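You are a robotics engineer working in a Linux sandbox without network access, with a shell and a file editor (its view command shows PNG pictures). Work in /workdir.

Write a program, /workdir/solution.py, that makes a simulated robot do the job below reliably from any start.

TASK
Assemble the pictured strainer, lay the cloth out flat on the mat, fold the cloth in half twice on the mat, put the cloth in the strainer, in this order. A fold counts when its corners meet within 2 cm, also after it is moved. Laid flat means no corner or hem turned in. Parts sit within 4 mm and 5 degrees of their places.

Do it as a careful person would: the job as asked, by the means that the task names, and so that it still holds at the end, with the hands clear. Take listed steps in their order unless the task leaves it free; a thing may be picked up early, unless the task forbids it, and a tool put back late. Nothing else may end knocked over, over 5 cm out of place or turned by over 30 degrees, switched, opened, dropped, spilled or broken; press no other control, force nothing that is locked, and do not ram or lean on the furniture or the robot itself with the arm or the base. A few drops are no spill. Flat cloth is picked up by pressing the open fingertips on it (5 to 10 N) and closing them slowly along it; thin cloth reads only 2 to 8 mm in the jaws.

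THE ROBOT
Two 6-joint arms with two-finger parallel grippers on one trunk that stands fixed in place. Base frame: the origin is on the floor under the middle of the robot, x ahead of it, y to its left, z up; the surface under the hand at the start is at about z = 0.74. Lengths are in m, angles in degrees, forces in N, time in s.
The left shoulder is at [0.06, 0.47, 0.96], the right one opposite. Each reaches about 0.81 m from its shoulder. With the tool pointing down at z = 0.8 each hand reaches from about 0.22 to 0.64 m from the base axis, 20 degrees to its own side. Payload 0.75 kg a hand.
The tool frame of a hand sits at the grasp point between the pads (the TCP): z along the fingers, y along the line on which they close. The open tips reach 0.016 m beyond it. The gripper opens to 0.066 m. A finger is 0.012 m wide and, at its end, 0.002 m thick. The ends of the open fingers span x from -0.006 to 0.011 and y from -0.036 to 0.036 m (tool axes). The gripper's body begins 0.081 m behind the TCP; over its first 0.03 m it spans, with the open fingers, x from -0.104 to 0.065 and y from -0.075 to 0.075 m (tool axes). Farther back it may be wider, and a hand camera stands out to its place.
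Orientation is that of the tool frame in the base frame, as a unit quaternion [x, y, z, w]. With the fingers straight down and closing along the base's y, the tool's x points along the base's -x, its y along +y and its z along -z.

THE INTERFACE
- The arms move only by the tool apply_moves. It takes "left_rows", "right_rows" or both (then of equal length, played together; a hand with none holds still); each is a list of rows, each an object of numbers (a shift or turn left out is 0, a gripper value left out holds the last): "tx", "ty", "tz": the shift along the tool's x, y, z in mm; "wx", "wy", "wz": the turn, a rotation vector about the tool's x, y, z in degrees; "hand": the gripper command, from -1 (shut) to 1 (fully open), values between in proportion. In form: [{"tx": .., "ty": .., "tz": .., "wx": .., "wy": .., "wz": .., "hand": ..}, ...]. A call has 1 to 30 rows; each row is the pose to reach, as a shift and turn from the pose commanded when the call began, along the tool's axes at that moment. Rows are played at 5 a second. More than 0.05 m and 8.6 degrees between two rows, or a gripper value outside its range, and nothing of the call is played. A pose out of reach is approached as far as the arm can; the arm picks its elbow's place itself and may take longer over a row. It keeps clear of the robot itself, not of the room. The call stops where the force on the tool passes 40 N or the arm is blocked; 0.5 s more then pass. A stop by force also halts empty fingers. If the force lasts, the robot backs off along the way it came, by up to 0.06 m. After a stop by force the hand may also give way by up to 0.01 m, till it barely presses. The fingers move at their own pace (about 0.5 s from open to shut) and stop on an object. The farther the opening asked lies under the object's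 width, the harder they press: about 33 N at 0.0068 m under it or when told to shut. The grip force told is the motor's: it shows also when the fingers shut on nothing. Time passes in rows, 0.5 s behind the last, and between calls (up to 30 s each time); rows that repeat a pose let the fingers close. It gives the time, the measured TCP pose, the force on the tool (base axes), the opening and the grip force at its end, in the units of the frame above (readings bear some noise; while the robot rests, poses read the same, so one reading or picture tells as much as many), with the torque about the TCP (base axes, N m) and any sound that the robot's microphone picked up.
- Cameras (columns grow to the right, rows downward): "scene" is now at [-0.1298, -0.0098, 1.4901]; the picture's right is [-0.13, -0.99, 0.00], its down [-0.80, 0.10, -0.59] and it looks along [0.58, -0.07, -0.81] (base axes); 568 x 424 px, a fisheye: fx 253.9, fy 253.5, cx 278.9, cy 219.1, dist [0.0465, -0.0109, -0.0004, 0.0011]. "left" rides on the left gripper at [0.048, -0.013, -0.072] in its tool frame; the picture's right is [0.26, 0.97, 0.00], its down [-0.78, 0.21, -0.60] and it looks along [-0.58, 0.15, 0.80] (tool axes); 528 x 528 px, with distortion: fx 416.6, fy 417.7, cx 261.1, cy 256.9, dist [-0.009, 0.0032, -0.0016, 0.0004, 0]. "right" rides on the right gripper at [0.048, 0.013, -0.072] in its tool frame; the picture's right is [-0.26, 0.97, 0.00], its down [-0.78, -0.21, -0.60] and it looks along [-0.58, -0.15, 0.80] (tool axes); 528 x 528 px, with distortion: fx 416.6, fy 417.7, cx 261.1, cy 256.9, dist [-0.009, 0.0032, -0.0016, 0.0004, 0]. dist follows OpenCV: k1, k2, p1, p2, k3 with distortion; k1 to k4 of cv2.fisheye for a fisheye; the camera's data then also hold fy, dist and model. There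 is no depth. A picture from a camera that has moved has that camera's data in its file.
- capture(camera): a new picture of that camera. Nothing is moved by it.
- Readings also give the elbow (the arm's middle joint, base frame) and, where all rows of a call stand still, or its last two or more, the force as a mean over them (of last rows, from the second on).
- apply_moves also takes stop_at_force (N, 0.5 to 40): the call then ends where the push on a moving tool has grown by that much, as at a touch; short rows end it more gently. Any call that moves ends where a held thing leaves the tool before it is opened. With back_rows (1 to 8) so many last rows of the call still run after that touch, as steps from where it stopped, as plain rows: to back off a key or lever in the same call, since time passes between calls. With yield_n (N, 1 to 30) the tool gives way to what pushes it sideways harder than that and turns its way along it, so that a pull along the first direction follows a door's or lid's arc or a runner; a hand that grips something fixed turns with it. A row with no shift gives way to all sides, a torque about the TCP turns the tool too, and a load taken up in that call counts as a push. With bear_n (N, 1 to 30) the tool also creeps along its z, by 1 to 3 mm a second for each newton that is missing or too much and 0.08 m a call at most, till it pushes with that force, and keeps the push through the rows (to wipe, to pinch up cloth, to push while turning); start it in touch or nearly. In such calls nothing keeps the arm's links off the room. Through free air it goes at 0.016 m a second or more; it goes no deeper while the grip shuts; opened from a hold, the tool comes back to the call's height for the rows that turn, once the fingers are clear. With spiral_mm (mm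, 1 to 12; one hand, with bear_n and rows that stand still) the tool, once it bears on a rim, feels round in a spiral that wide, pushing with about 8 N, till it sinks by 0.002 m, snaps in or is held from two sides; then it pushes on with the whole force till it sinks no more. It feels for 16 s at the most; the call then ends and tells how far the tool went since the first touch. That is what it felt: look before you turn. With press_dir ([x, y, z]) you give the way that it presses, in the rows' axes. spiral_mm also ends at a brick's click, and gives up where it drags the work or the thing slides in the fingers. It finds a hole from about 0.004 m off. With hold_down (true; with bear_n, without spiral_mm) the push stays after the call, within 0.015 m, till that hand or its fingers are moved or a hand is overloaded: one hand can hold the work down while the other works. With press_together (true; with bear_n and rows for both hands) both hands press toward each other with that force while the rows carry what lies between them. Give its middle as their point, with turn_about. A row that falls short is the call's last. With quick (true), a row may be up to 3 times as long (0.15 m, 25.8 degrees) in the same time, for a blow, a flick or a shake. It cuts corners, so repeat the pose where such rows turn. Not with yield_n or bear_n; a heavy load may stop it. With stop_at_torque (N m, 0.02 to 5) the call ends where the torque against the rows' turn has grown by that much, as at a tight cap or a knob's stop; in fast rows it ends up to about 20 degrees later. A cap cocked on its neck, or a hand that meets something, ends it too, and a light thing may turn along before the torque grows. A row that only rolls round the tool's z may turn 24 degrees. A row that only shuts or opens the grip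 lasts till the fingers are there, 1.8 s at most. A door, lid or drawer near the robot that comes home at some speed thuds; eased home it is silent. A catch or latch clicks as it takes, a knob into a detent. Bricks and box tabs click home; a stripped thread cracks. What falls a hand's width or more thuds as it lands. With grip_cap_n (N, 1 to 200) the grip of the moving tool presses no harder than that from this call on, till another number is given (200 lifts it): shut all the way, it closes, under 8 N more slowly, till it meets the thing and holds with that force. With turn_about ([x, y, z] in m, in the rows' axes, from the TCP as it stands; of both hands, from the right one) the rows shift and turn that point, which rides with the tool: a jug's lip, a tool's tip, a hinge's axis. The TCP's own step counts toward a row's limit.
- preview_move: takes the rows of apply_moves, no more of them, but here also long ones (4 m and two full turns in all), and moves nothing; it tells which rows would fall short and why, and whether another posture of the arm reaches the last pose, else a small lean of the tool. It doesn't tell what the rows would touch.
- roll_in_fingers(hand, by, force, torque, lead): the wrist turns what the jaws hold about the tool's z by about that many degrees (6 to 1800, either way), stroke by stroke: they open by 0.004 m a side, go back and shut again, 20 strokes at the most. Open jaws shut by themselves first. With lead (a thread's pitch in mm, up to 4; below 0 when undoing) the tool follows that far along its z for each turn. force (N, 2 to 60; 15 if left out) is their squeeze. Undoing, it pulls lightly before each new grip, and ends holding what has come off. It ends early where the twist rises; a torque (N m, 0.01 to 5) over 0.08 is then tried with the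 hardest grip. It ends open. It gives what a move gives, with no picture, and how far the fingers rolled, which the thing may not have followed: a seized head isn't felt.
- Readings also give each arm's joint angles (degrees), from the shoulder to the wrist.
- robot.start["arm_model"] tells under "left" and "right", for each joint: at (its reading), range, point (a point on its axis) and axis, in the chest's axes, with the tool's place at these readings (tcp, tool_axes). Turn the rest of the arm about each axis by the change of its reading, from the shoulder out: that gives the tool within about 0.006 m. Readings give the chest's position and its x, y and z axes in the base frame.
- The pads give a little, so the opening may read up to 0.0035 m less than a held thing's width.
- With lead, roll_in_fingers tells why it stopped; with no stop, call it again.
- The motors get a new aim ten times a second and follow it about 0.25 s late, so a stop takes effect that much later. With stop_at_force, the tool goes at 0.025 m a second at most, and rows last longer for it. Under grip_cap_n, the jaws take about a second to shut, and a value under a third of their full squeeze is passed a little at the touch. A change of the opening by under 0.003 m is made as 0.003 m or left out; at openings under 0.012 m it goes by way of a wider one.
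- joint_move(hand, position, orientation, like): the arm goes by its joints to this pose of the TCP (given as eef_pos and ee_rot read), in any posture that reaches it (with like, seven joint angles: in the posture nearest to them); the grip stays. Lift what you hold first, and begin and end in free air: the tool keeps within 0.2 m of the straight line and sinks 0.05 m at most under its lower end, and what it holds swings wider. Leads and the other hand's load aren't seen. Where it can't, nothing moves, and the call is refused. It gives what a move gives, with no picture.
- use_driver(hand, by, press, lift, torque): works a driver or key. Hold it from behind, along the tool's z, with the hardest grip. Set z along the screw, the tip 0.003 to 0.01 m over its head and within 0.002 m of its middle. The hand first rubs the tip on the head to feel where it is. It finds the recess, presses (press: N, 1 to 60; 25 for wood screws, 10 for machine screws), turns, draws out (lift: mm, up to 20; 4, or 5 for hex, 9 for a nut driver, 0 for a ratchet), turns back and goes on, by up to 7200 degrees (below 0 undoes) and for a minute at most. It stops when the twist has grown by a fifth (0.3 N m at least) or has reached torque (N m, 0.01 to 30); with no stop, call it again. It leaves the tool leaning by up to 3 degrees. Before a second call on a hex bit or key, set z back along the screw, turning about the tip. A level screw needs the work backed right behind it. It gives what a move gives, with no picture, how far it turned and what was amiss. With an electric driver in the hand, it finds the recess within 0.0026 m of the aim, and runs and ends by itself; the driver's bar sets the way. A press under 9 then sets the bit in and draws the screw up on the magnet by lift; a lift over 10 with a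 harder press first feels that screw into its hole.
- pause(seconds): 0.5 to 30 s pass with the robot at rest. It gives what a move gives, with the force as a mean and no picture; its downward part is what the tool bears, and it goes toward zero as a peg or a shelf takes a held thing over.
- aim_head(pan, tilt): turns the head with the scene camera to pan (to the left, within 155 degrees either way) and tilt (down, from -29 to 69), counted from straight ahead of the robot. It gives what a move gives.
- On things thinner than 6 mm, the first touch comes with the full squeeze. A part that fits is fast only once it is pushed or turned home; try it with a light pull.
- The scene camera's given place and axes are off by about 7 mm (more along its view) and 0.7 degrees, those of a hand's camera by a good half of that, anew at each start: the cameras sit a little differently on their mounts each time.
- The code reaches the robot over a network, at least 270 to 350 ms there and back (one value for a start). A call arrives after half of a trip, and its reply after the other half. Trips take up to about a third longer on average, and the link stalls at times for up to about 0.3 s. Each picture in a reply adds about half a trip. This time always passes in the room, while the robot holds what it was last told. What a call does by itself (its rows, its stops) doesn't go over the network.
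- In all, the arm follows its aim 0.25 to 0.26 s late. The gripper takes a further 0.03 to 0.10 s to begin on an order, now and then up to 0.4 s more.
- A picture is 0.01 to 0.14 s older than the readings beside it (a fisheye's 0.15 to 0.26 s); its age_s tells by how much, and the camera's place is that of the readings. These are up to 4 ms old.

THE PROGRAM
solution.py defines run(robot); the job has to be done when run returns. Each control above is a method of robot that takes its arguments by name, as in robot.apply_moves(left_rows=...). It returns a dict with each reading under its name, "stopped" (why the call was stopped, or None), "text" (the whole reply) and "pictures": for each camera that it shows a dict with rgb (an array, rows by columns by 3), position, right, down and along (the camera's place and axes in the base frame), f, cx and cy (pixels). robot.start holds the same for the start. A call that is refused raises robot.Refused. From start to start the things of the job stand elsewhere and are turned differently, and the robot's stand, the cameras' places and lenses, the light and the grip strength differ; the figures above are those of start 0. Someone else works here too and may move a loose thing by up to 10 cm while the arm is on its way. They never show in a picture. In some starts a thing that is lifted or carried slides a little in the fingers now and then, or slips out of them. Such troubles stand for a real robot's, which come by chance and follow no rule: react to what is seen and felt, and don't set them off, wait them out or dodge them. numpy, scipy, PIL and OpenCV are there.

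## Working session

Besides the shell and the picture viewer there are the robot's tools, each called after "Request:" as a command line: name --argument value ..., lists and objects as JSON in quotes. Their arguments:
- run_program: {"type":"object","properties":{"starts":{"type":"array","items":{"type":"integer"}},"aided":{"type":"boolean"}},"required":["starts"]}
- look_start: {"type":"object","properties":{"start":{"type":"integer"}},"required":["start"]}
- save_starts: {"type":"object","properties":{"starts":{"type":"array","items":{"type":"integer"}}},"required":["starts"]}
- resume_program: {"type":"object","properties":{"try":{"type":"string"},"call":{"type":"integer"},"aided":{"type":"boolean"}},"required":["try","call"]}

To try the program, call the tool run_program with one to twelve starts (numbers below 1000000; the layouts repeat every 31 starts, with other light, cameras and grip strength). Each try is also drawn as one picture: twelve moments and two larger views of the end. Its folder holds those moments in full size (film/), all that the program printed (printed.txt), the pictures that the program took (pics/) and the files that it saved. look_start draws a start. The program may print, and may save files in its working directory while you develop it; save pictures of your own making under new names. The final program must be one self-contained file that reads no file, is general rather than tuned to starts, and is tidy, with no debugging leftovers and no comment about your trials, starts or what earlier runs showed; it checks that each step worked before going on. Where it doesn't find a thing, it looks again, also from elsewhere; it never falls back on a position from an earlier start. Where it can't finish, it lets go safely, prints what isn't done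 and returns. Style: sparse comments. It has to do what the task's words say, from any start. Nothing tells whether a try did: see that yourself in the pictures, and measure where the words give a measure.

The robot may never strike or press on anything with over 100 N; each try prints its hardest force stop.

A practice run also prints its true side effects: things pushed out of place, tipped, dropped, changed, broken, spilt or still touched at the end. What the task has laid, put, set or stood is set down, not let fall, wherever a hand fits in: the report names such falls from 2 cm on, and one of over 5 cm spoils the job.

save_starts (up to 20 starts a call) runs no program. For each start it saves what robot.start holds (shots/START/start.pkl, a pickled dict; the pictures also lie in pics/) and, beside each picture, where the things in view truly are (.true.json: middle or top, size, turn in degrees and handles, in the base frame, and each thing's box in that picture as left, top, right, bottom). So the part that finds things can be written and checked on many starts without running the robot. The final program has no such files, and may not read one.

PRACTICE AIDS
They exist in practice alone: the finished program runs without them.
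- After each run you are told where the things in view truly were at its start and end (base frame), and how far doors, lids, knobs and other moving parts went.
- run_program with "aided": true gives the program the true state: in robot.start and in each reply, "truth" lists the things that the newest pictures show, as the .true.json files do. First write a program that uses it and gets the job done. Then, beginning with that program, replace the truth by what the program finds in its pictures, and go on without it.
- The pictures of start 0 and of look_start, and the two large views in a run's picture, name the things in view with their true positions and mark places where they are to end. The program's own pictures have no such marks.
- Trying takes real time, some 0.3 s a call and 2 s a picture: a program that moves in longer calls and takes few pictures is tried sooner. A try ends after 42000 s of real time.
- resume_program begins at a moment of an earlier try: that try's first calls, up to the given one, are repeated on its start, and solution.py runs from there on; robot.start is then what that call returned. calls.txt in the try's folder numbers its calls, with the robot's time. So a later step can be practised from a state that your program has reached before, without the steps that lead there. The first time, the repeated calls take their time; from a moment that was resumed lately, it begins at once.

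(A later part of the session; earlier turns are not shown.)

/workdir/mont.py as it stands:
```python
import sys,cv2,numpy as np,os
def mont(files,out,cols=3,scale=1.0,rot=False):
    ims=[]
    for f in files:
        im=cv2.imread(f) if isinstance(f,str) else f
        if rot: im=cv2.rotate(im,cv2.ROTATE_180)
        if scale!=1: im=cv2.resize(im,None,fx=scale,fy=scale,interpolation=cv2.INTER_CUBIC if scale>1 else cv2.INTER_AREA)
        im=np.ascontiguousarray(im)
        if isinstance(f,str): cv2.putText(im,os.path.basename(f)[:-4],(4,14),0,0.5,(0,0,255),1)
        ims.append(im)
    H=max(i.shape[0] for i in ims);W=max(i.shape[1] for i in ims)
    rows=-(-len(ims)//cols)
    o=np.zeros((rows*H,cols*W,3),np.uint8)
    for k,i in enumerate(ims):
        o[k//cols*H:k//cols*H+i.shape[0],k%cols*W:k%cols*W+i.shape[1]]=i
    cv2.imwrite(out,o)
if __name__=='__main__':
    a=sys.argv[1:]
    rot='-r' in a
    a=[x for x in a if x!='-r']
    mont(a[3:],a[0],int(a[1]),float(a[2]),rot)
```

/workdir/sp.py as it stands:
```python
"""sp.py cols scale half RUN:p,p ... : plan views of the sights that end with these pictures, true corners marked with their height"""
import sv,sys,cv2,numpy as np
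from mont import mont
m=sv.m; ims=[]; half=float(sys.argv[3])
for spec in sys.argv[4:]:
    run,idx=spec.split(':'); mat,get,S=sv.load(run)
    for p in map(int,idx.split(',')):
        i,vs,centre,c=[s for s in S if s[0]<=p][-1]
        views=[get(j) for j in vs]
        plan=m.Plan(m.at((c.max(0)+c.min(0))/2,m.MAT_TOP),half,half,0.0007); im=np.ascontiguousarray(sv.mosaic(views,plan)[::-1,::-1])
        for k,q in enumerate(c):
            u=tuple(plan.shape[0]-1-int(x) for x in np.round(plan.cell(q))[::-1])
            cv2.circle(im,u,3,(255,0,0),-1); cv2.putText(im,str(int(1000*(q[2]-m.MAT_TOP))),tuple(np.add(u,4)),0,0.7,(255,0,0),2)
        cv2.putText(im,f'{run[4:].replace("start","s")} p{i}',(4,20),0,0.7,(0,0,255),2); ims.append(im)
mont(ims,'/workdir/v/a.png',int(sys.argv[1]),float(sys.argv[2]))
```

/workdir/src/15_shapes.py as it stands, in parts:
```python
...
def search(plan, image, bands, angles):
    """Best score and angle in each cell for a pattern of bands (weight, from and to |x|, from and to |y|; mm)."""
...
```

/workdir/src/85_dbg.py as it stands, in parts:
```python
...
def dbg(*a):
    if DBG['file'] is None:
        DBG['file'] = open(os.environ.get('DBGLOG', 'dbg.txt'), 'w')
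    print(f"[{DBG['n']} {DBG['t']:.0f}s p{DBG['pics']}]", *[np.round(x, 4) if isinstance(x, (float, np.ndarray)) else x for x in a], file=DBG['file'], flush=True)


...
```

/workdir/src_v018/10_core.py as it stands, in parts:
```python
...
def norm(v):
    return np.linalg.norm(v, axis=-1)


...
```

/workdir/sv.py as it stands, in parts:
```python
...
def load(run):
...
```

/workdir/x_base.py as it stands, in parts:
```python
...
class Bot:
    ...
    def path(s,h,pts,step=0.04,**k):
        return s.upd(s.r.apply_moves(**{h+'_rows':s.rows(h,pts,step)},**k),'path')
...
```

```bash
cd /workdir && cat > an17.py <<'EOF'
"""corner hangs: true corners relative to the hand when hanging and when laid as a kite"""
import re,glob,sys,numpy as np,pickle,os
for d in sorted(glob.glob(f'runs/{sys.argv[1]}_start*')):
    if not os.path.exists(d+'/log.pkl'): continue
    calls=[c for c in pickle.load(open(d+'/log.pkl','rb'))[1] if not isinstance(c[2],str)]
    def C(i):
        for c in calls[:i][::-1]:
            t=[x for x in c[2].get('truth') or [] if x['name']=='cloth']
            if t: return np.array(t[0]['own_corners'])
    for l in open(d+'/dbg.txt'):
        m=re.match(r'\[(\d+) (\d+)s p(\d+)\] (.*)',l)
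        if not m: continue
        n,t,p,x=m.groups(); w=x.split(); n=int(n)
        if w[0]=='STATE': op=w[2]
        if w[0]=='CORNER': n0=n; off=int(w[-2]); doubt=float(w[-4])
        if w[0]=='tip' and off<12:
            k=[i for i in range(n0,n) if calls[i][0]=='pause'][0]
            c=C(k+1); hand=np.array(calls[k][2]['left_eef_pos'])-[0,0,.016]; i=np.argmin(np.linalg.norm(c-hand,axis=1)); c=np.roll(c,-i,0)
            e=np.roll(C(n),-i,0); h2=np.array([r[2] for r in calls[:n] if 'left_eef_pos' in r[2]][-1]['left_eef_pos'])
            print(d[14:],'p'+p,op,'d%.1f'%doubt,'w%.1f'%(calls[k][2]['left_width']*1000),'hang dz',((c-hand)[:,2]*1000).astype(int),'dxy',(np.linalg.norm((c-hand)[:,:2],axis=1)*1000).astype(int),'kite',(np.linalg.norm((e-h2)[:,:2],axis=1)*1000).astype(int),re.search(r'off (\d+) ([\d.]{3,4})',x)[0])
EOF
python3 an17.py 019
```

```text
0 p71 0.27 d2.8 w1.8 hang dz [   0 -227 -349 -232] dxy [ 4 88 23 72] kite [  2 249 358 215] off 1 0.35
0 p87 0.85 d2.3 w1.8 hang dz [   5 -230 -320 -217] dxy [21 65 69 87] kite [ 14 150 290 109] off 18 0.29
0 p90 0.5 d8.2 w3.1 hang dz [   8 -213 -229 -227] dxy [11 88 76 38] kite [ 17 212 202 108] off 41 0.20
1 p96 0.31 d2.8 w2.2 hang dz [  19 -210 -329 -212] dxy [26 82 66 80] kite [ 26 126 311 108] off 3 0.30
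1 p99 0.48 d3.2 w1.1 hang dz [  11 -212 -320 -242] dxy [ 7 62 26 36] kite [  9 204 278 186] off 29 0.30
1 p106 0.66 d1.8 w2.2 hang dz [  23 -230 -326 -224] dxy [20 39 77 35] kite [ 19 174 221 218] off 46 0.21
1 p124 0.42 d2.7 w1.9 hang dz [  18 -224 -342 -220] dxy [ 4 43 39 24] kite [  4 156 293 163] off 42 0.32
1 p127 0.46 d3.2 w2.2 hang dz [   0 -176   -9 -211] dxy [ 3 44 11 46] kite [  8 142  32 242] off 5 0.23
10 p55 0.25 d2.4 w2.1 hang dz [   8 -231 -360 -223] dxy [18 63 13 67] kite [ 15 216 331 104] off 1 0.32
10 p60 0.76 d3.4 w1.8 hang dz [   9 -207 -344 -245] dxy [21 87 27 45] kite [ 15 177 293 217] off 10 0.28
10 p65 0.48 d3.5 w1.8 hang dz [  10 -213 -348 -259] dxy [32 72 55 30] kite [ 31 127 313 207] off 1 0.30
10 p70 0.46 d4.9 w1.8 hang dz [  -4 -219 -339 -234] dxy [ 7 58 60 44] kite [  7 119 283 199] off 69 0.30
10 p84 0.89 d2.2 w2.8 hang dz [   1 -227 -319 -206] dxy [25 44 38 78] kite [ 20 215 268 215] off 17 0.26
11 p93 0.23 d4.0 w2.3 hang dz [  18 -233 -356 -240] dxy [ 5 69 92 57] kite [  9 199 265 186] off 40 0.28
11 p96 0.39 d3.2 w2.3 hang dz [  -1 -235  -21 -239] dxy [13 69 31 29] kite [ 14 252  42 159] off 8 0.24
11 p125 0.29 d3.2 w2.5 hang dz [  -1   -8 -248 -231] dxy [23 25 51 57] kite [ 23   9 195 216] off 35 0.21
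2 p50 0.27 d2.4 w1.1 hang dz [  -7 -231 -366 -258] dxy [10 71 29  3] kite [ 12 186 359 258] off 1 0.35
2 p53 0.44 d2.2 w1.8 hang dz [   1 -244 -355 -244] dxy [ 8 16 59 52] kite [  6 173 291 220] off 21 0.29
2 p68 0.61 d2.1 w2.2 hang dz [  -9 -234 -350 -247] dxy [19 49 33  6] kite [ 13 219 278 187] off 5 0.27
2 p102 0.38 d4.1 w1.8 hang dz [   2 -236 -331 -229] dxy [23 13 59 20] kite [ 14 205 240 204] off 37 0.27
2 p111 0.39 d1.7 w2.2 hang dz [  15 -237 -355 -233] dxy [ 9 27 59 35] kite [ 11 192 230 204] off 54 0.27
3 p72 0.87 d2.0 w1.8 hang dz [  15 -234 -309 -201] dxy [  7  78  65 107] kite [  1 232 199 158] off 63 0.26
3 p81 0.6 d2.1 w2.4 hang dz [  29 -209 -251 -224] dxy [20 83 55 30] kite [ 21 159 249 194] off 37 0.26
4 p59 0.28 d4.0 w2.0 hang dz [  14 -249 -356 -242] dxy [23 35 36 42] kite [ 20 147 322 130] off 1 0.32
4 p97 0.29 d5.7 w2.2 hang dz [  27 -233 -348 -219] dxy [14 46 55 32] kite [ 14 204 278 182] off 2 0.27
4 p100 0.38 d5.8 w2.1 hang dz [  -2 -225 -320 -235] dxy [ 2 90 21 71] kite [  8 246 278 238] off 16 0.28
4 p115 0.77 d4.1 w2.1 hang dz [   0 -200 -295 -203] dxy [19 18 49 45] kite [ 12 159 223 169] off 25 0.24
5 p105 0.22 d4.2 w2.6 hang dz [   5    2 -234 -260] dxy [ 5 26 66 42] kite [  8  19 153 152] off 65 0.22
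5 p113 0.44 d2.9 w2.2 hang dz [   3 -228 -349 -233] dxy [ 9 78 24 13] kite [ 16 186 344 201] off 6 0.34
5 p122 0.97 d2.8 w2.2 hang dz [  17 -212 -329 -207] dxy [ 22 111  62  47] kite [ 19 229 254 195] off 2 0.25
6 p88 0.23 d2.9 w2.4 hang dz [   9 -236 -353 -227] dxy [22 50 36 62] kite [ 17 227 295 135] off 26 0.29
6 p93 0.37 d9.7 w2.4 hang dz [   3 -226 -344 -236] dxy [40 45 24 60] kite [ 39 203 288 228] off 2 0.27
6 p107 0.54 d2.3 w2.2 hang dz [   6 -231 -283 -226] dxy [ 2 17 72 57] kite [ 10 168 266 251] off 23 0.25
7 p64 0.25 d3.1 w2.5 hang dz [  21 -241 -367 -239] dxy [ 9 47 60 43] kite [  7 218 319 174] off 3 0.31
7 p73 0.49 d4.1 w3.7 hang dz [   5 -213   -4 -223] dxy [20 60 22 77] kite [ 21 193  20 207] off 7 0.19
7 p78 0.29 d6.9 w10.1 hang dz [  11 -247 -354 -239] dxy [17 30 57 30] kite [ 20 165 334 128] off 0 0.32
7 p81 0.48 d12.6 w2.7 hang dz [   8 -237 -345 -222] dxy [21 12 51 40] kite [ 23 184 304  89] off 11 0.31
7 p84 0.43 d5.5 w2.2 hang dz [  19 -226 -330 -213] dxy [23  3 37 41] kite [ 28 165 306  96] off 5 0.30
9 p64 0.27 d2.8 w2.1 hang dz [  18 -244 -360 -248] dxy [ 9 42 71 36] kite [ 12 214 337 191] off 63 0.27
9 p67 0.33 d4.0 w1.8 hang dz [   0 -243 -355 -250] dxy [ 6 68 47 97] kite [  9 208 310 208] off 15 0.31
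9 p80 0.95 d3.8 w2.7 hang dz [  -7 -238 -323 -240] dxy [ 5 48 47 14] kite [  7 147 311 214] off 22 0.32
9 p87 0.47 d2.3 w2.7 hang dz [  11 -196 -191 -207] dxy [14 53 67 49] kite [ 15 184  88 149] off 77 0.20
9 p95 0.25 d3.2 w2.1 hang dz [  -1 -204 -331 -230] dxy [11 71 19 17] kite [ 11  72 322 210] off 4 0.31
```

```bash
cd /workdir && python3 sp.py 6 0.42 0.22 019_start1:99,101,106,124,126 019_start10:55,57,70,72 019_start11:93,95 019_start2:50,52,53,102,111 019_start6:88,90 019_start9:64,66,67,69 019_start7:64,66,78,80,81,83 019_start0:71,73
```

```text
(no output)
```

View /workdir/v/a.png

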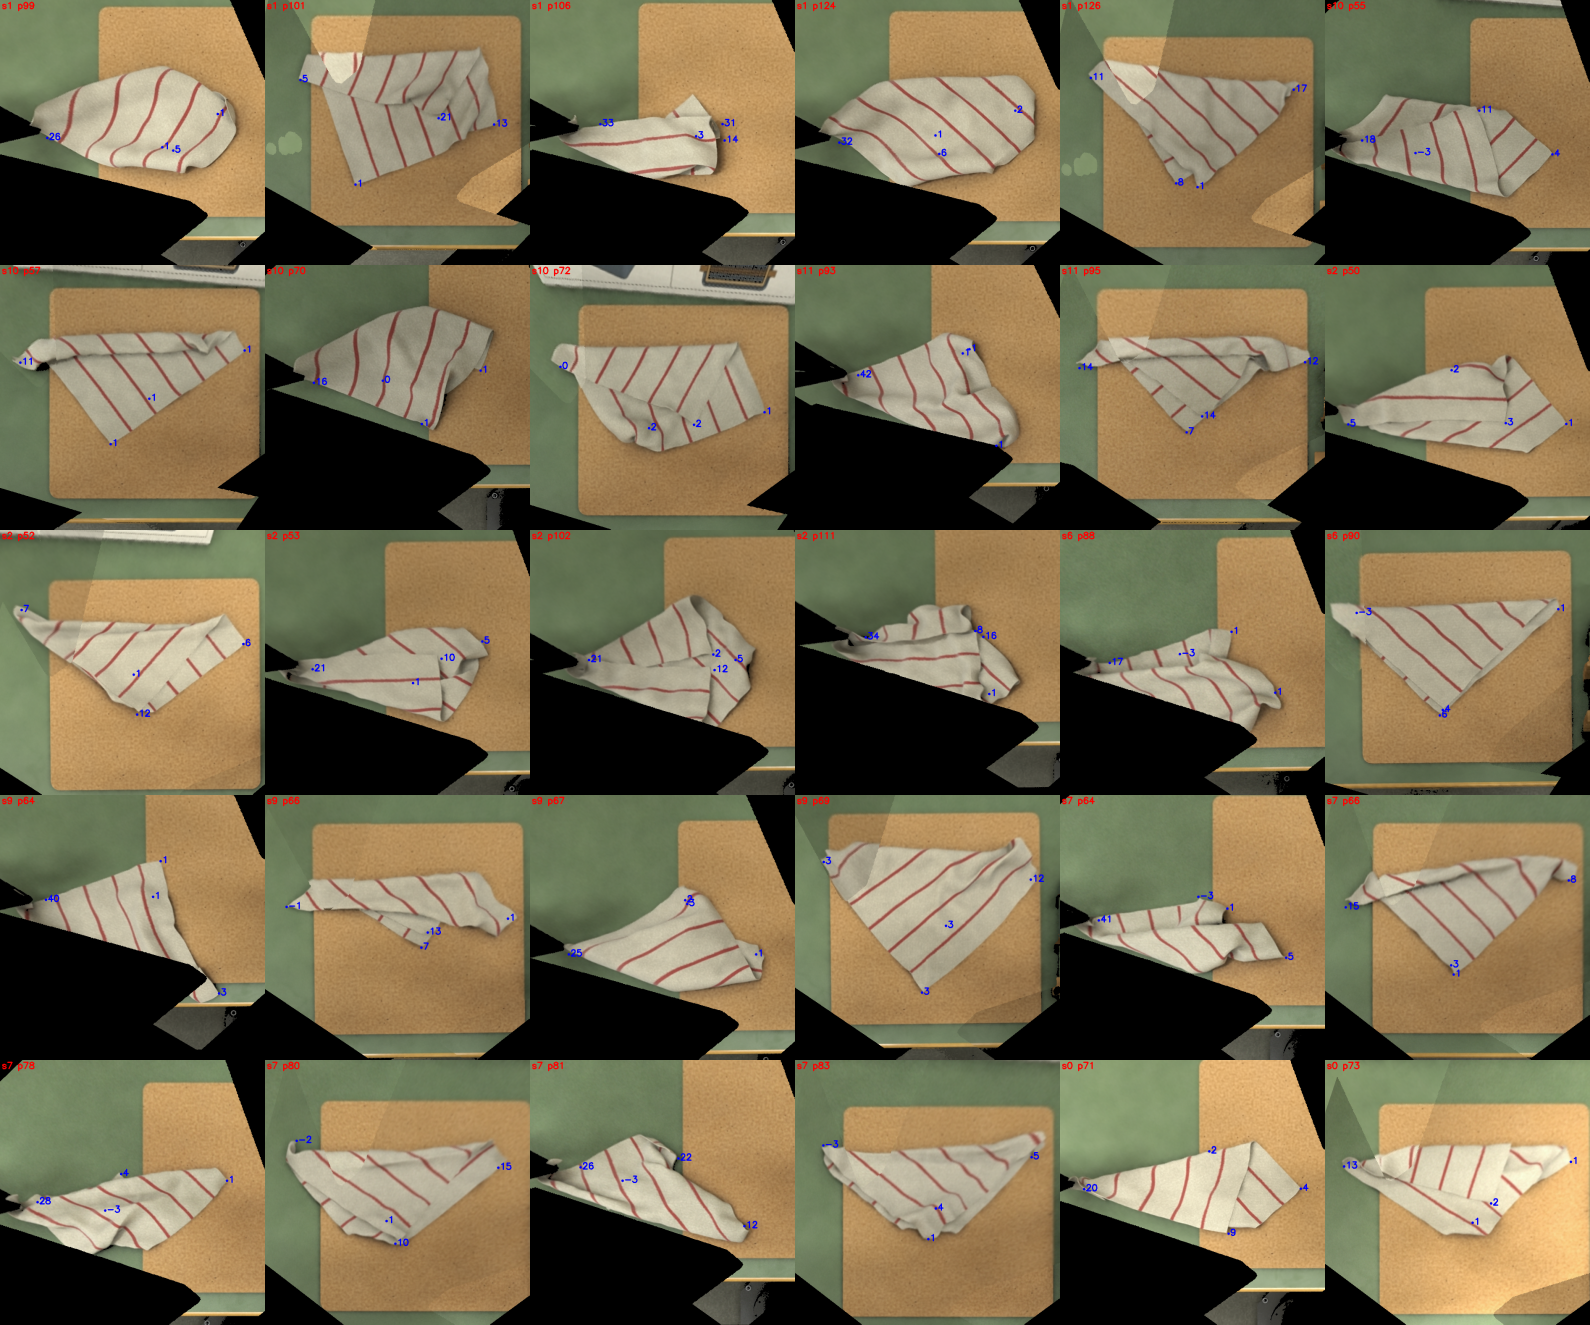

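```bash
cd /workdir && wc -l src/*.py exp/e5.py && cat src/10_core.py src/15_shapes.py
```

```text
   219 src/10_core.py
   143 src/15_shapes.py
   369 src/20_arm.py
   135 src/30_calibration.py
   132 src/40_parts.py
   345 src/50_assembly.py
   140 src/60_cloth_vision.py
   256 src/70_cloth.py
   272 src/75_steps.py
   200 src/85_dbg.py
    62 exp/e5.py
  2273 total
"""Assemble the strainer, lay the cloth flat, fold it twice and put it in the strainer."""
import collections
import contextlib
import functools
import itertools

import cv2
import numpy as np
from scipy.ndimage import map_coordinates, maximum_filter1d
from scipy.spatial.transform import Rotation

TABLE = 0.74
MAT_TOP = TABLE + 0.004
UP = np.array([0.0, 0.0, 1.0])


class Failed(Exception):
    """A step that could not be completed."""


# ---------------------------------------------------------------- geometry

def unit(v):
    v = np.asarray(v, float)
    return v / np.maximum(np.linalg.norm(v, axis=-1, keepdims=True), 1e-12)


def norm(v):
    return np.linalg.norm(v, axis=-1)


def turn(rotvec):
    return cv2.Rodrigues(np.asarray(rotvec, float))[0]


def rotvec(R):
    return Rotation.from_matrix(R).as_rotvec()


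def spin(degrees):
    return turn(UP * np.radians(degrees))


def heading(v):
    return np.degrees(np.arctan2(v[1], v[0]))


def toward(degrees):
    return spin(degrees)[:, 0]


def wrap(degrees, period=360):
    return (degrees + period / 2) % period - period / 2


def at(p, z):
    return np.array([p[0], p[1], z], float)


def pose(p, R=np.eye(3)):
    T = np.eye(4)
    T[:3, :3], T[:3, 3] = R, p
    return T


def apply(T, points):
    return np.asarray(points, float) @ T[:3, :3].T + T[:3, 3]


def inverse(T):
    return pose(-T[:3, :3].T @ T[:3, 3], T[:3, :3].T)


def shifted(T, v):
    return pose(T[:3, 3] + v, T[:3, :3])


def backed(T, distance):
    return shifted(T, -T[:3, 2] * distance)


def nudged(T, x):
    """T shifted by x[:3] and turned about its own origin by x[3:], in base axes."""
    return pose(T[:3, 3] + x[:3], turn(x[3:]) @ T[:3, :3])


def difference(A, B):
    """The nudge that takes B to A."""
    return np.r_[A[:3, 3] - B[:3, 3], rotvec(A[:3, :3] @ B[:3, :3].T)]


def orthonormal(M):
    U, _, V = np.linalg.svd(np.asarray(M, float))
    return U @ V


def tool_down(yaw, lean=0.0, lean_heading=None):
    """Fingers down, the hand camera looking along yaw; the tips then swung by lean toward lean_heading."""
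    axis = np.cross(toward(yaw if lean_heading is None else lean_heading), UP)
    return turn(axis * np.radians(lean)) @ spin(yaw) @ np.diag([-1.0, 1.0, -1.0])


def least_squares(residuals, x, scale=1.0, steps=5):
    """Gauss-Newton with Cauchy weights; x is in units of its prior spread about zero."""
    x = np.array(x, float)
    for _ in range(steps):
        r = residuals(x)
        J = np.stack([(residuals(x + 1e-3 * e) - r) / 1e-3 for e in np.eye(len(x))], 1)
        w = 1 / (1 + (r / scale) ** 2)
        x -= np.linalg.solve(J.T @ (J * w[:, None]) + np.eye(len(x)), J.T @ (w * r) + x)
    return x


def disc(radius):
    size = 2 * int(round(radius)) + 1
    return cv2.getStructuringElement(cv2.MORPH_ELLIPSE, (size, size))


def blur(image, sigma):
    return cv2.GaussianBlur(np.asarray(image, np.float32), (0, 0), sigma)


def largest(mask):
    count, labels, stats, _ = cv2.connectedComponentsWithStats(mask.astype(np.uint8))
    if count < 2:
        return np.zeros(mask.shape, bool)
    return labels == 1 + np.argmax(stats[1:, cv2.CC_STAT_AREA])


# ---------------------------------------------------------------- pictures

class View:
    """One picture with its lens, its pose T and colour features."""

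    def __init__(self, picture, balance, hidden=None):
        self.raw = np.asarray(picture['rgb'])[..., :3]
        axes = np.array([picture['right'], picture['down'], picture['along']]).T
        self.given = self.T = pose(picture['position'], orthonormal(axes))
        self.f = np.array([picture['f'], picture.get('fy', picture['f'])])
        self.c = np.array([picture['cx'], picture['cy']])
        self.dist = np.array(picture['dist'], float)
        self.fisheye = picture['model'] == 'fisheye'
        self.hidden = np.zeros(self.raw.shape[:2], bool) if hidden is None else hidden
        self.develop(balance)

    def develop(self, balance):
        self.rgb = self.raw.astype(np.float32) * np.float32(balance)
        logs = np.log(blur(self.rgb, 0.5 if self.fisheye else 0.8) + 4)
        self.red = logs[..., 0] - logs[..., 1]
        self.blue = logs[..., 2] - logs[..., 1]
        self.light = logs[..., 1]
        self.dark = self.raw.max(2) < 55

    @property
    def eye(self):
        return self.T[:3, 3]

    def project(self, points):
        X = (np.asarray(points, float) - self.eye) @ self.T[:3, :3]
        d = self.dist
        if self.fisheye:
            r = np.hypot(X[..., 0], X[..., 1]) + 1e-12
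            t = np.arctan2(r, X[..., 2])
            gain = t * np.polyval([d[3], d[2], d[1], d[0], 1], t * t) / r
            return X[..., :2] * gain[..., None] * self.f + self.c
        z = np.maximum(X[..., 2], 1e-3)
        x, y = X[..., 0] / z, X[..., 1] / z
        r2 = np.minimum(x * x + y * y, 2)
        k = np.polyval([d[4], d[1], d[0], 1], r2)
        u = x * k + 2 * d[2] * x * y + d[3] * (r2 + 2 * x * x)
        v = y * k + 2 * d[3] * x * y + d[2] * (r2 + 2 * y * y)
        return np.stack([u, v], -1) * self.f + self.c

    def own_rays(self, pixels):
        K = np.array([[self.f[0], 0, self.c[0]], [0, self.f[1], self.c[1]], [0, 0, 1]])
        undistort = cv2.fisheye.undistortPoints if self.fisheye else cv2.undistortPoints
        flat = undistort(np.asarray(pixels, float).reshape(-1, 1, 2), K, self.dist).reshape(-1, 2)
        return np.c_[flat, np.ones(len(flat))]

    def land(self, own_rays, z):
        rays = own_rays @ self.T[:3, :3].T
        return self.eye + rays * ((z - self.eye[2]) / rays[:, 2])[:, None]

    @staticmethod
    def sample(image, pixels, outside=0.0):
        return map_coordinates(np.asarray(image, np.float32), [pixels[..., 1], pixels[..., 0]], order=1, cval=outside)


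class Plan:
    """A level grid onto which pictures are mapped; rows run along x, columns along y."""

    def __init__(self, centre, half_x, half_y, step):
        self.step = step
        self.origin = np.array([centre[0] - half_x, centre[1] - half_y])
        self.z = centre[2]
        self.shape = (int(round(2 * half_x / step)) + 1, int(round(2 * half_y / step)) + 1)
        self.points = self.place(np.stack(np.indices(self.shape), -1))

    def place(self, cells):
        xy = self.origin + np.asarray(cells) * self.step
        return np.concatenate([xy, np.full(xy.shape[:-1] + (1,), self.z)], -1)

    def cell(self, points):
        return (np.asarray(points)[..., :2] - self.origin) / self.step

    def map(self, view, *images):
        """The images on the grid, and last where the view sees it."""
        uv = view.project(self.points).astype(np.float32)
        maps = [cv2.remap(np.asarray(i, np.float32), uv, None, cv2.INTER_LINEAR) for i in images + (~view.hidden,)]
        return maps[:-1] + [maps[-1] > 0.99]

    def read(self, image, points):
        return View.sample(image, self.cell(points)[..., ::-1])

    def box(self, mask):
        """Middle, side lengths and heading of the smallest rectangle round the mask."""
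        centre, size, angle = cv2.minAreaRect(np.argwhere(mask).astype(np.float32))
        return self.place(centre), np.array(size) * self.step, angle


# ---------------------------------------------------------------- fitting shapes to pictures

class Shape:
    """A rigid thing made of boxes (low corner, high corner; mm), with points along their edges."""

    def __init__(self, boxes, feature, keep=None, spacing=6):
        self.boxes = np.array(boxes, float) / 1000
        self.feature = feature
        points, tangents = [], []
        for box in self.boxes:
            for axis, ends in itertools.product(range(3), itertools.product((0, 1), repeat=2)):
                length = box[1, axis] - box[0, axis]
                count = int(length * 1000 / (spacing if length > 0.04 else 3))
                edge = np.tile(box[np.insert(ends, axis, 0), range(3)], (count, 1))
                edge[:, axis] += (np.arange(count) + 0.5) * length / max(count, 1)
                points.append(edge)
                tangents.append(np.tile(np.eye(3)[axis], (count, 1)))
        points, tangents = np.concatenate(points), np.concatenate(tangents)
        kept = np.ones(len(points), bool) if keep is None else keep(points * 1000)
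        self.points, self.tangents = points[kept], tangents[kept]

    def depth(self, T, eye, targets):
        """How far along the rays from the eye to the targets the thing is met (1 is at the target)."""
        origin = apply(inverse(T), eye)
        rays = apply(inverse(T), targets) - origin
        t = (self.boxes - origin)[None] / np.where(np.abs(rays) < 1e-9, 1e-9, rays)[:, None, None]
        enter, leave = t.min(2).max(2), t.max(2).min(2)
        return np.where((enter < leave) & (leave > 0), enter, np.inf).min(1)

    def outline(self, view, T, others=()):
        """The edge points on the visible silhouette: their indices, pixels and outward pixel normals."""
        P = apply(T, self.points)
        side = unit(np.cross(self.tangents @ T[:3, :3].T, P - view.eye)) * 0.0005
        a, b = (np.isfinite(self.depth(T, view.eye, P + s * side)) for s in (1, -1))
        on = a != b
        P, side, tangents = P[on], (side * np.where(a, -1, 1)[:, None])[on], self.tangents[on] @ T[:3, :3].T
        beyond = P + side * norm(P - view.eye)[:, None] / view.f[0] * 5000
        free = ~np.isfinite(self.depth(T, view.eye, beyond))
        for shape, S in others:
            free &= shape.depth(S, view.eye, beyond) > (99 if shape.feature is self.feature else 1)
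            free &= shape.depth(S, view.eye, P - side) > 1
        pixels = view.project(P)
        normals = unit(view.project(P + 0.001 * tangents) - pixels)[:, ::-1] * [1, -1]
        normals *= np.sign(((view.project(P + side) - pixels) * normals).sum(1))[:, None]
        free &= view.sample(~view.hidden, pixels) > 0.99
        return np.flatnonzero(on)[free], pixels[free], normals[free]

    def edges(self, view, T, reach, others=(), innermost=False):
        """Where the outline is seen, up to reach (m) away: points, pixels, normals, and which sought and found run along y."""
        chosen, pixels, normals = self.outline(view, T, others)
        points, lengthwise = self.points[chosen], self.tangents[chosen, 1] > 0
        half = 1.5 if view.fisheye else 2.5
        reach = max(1.5, reach * view.f[0] / norm(T[:3, 3] - view.eye))
        k = int(2 * half)
        steps = np.arange(-int(2 * reach) - k, int(2 * reach) + k + 1) / 2
        line = pixels[:, None] + normals[:, None] * steps[None, :, None]
        value = view.sample(self.feature(view), line)
        bad = view.sample(view.hidden | view.dark, line, 1) > 0.5
        if innermost:
            value = np.minimum.accumulate(np.where(bad, 1, value), 1)
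        drop = np.where(bad[:, :-2 * k] | bad[:, 2 * k:], 0, value[:, :-2 * k] - value[:, 2 * k:])
        drop += 0.3 * (value[:, k - 1:-k - 1] - value[:, k + 1:len(steps) - k + 1]) * (drop > 0)
        best = np.argmax(drop * (1 - 0.4 * (steps[k:-k] / reach) ** 2), 1)
        index = np.arange(len(points))
        window = line[index[:, None], best[:, None] + np.arange(2 * k + 1)]
        colour = np.stack([view.sample(view.rgb[..., c], window) for c in range(3)], -1)
        contrast = colour[:, 0] - colour[:, -1]
        share = ((colour - colour[:, -1:]) * contrast[:, None]).sum(2) / ((contrast ** 2).sum(1)[:, None] + 1)
        found = window[:, 0] + normals * (np.clip(share, 0, 1).sum(1) / 2 - 0.25)[:, None]
        good = drop[index, best] > 0.45
        clear = ~bad[:, len(steps) // 2 - k] & ~bad[:, len(steps) // 2 + k]
        return points[good], found[good], normals[good], lengthwise[clear | good], lengthwise[good]

    def distance(self, T, points):
        own = apply(inverse(T), points)[:, None]
        return norm(np.maximum(np.maximum(self.boxes[:, 0] - own, own - self.boxes[:, 1]), 0)).min()


def fit(shapes, views, T, spread, reaches=(0.012, 0.006, 0.003, 0.002), others=()):
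    """The pose near T that matches the views, and the share of the outline that agrees with it both ways."""
    spread, x = np.asarray(spread, float), np.zeros(6)
    pairs = list(itertools.product(shapes, views))

    def residuals(x):
        S = nudged(T, x * spread)
        return np.concatenate([misfit(view, S, edges) for (_, view), edges in zip(pairs, seen)]) / 1.5

    for reach in reaches:
        seen = [shape.edges(view, nudged(T, x * spread), reach, others) for shape, view in pairs]
        x = least_squares(residuals, x, max(0.5, reach * 250), 3)
    sought, found = (np.concatenate([edges[k] for edges in seen]) for k in (3, 4))
    found = found[np.abs(residuals(x)) < 1]
    agree = min((found == way).sum() / max(6, (sought == way).sum()) for way in (False, True))
    dbg_fit(pairs, nudged(T, x * spread), seen, agree)  # DBG
    return nudged(T, x * spread), agree


def search(plan, image, bands, angles):
    """Best score and angle in each cell for a pattern of bands (weight, from and to |x|, from and to |y|; mm)."""
    size = int(np.hypot(max(b[2] for b in bands), max(b[4] for b in bands)) / 1000 / plan.step) + 1
    grid = np.stack(np.mgrid[-size:size + 1, -size:size + 1], -1) * plan.step * 1000
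    scores = []
    for angle in angles:
        x, y = np.abs(grid @ spin(angle)[:2, :2]).transpose(2, 0, 1)
        masks = [(x >= x0) & (x <= x1) & (y >= y0) & (y <= y1) for _, x0, x1, y0, y1 in bands]
        kernel = sum(band[0] * mask / mask.sum() for band, mask in zip(bands, masks))
        scores.append(cv2.filter2D(np.float32(image), -1, np.float32(kernel), borderType=cv2.BORDER_CONSTANT))
    return np.max(scores, 0), np.asarray(angles)[np.argmax(scores, 0)]


def best_pose(plan, score, angle, z=TABLE):
    cell = np.unravel_index(np.argmax(score), score.shape)
    return pose(at(plan.place(cell), z), spin(angle[cell])), score[cell]


def hull(plan, views, feature, alike=()):
    """The least of a feature over the views that see each cell with none of the like things in their line of sight."""
    least = np.full(plan.shape, np.inf)
    for view in views:
        value, seen = plan.map(view, feature(view))
        for shape, T in alike:
            check = seen & (value > 0.1)
            seen[check] = np.isinf(shape.depth(T, view.eye, plan.points[check]))
        least[seen] = np.minimum(least, value)[seen]
    return np.where(np.isfinite(least), least, 0)


def misfit(view, T, edges):
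    points, pixels, normals = edges[:3]
    return ((view.project(apply(T, points)) - pixels) * normals).sum(1)


def ramp(value, low, high):
    return np.clip((value - low) / (high - low), 0, 1)


def woodiness(view):
    return ramp(view.red, -0.05, 0.12) * ramp(view.blue, -0.12, -0.25)


def blueness(view):
    return ramp(view.blue - 0.5 * view.red, -0.2, 0.02)
```

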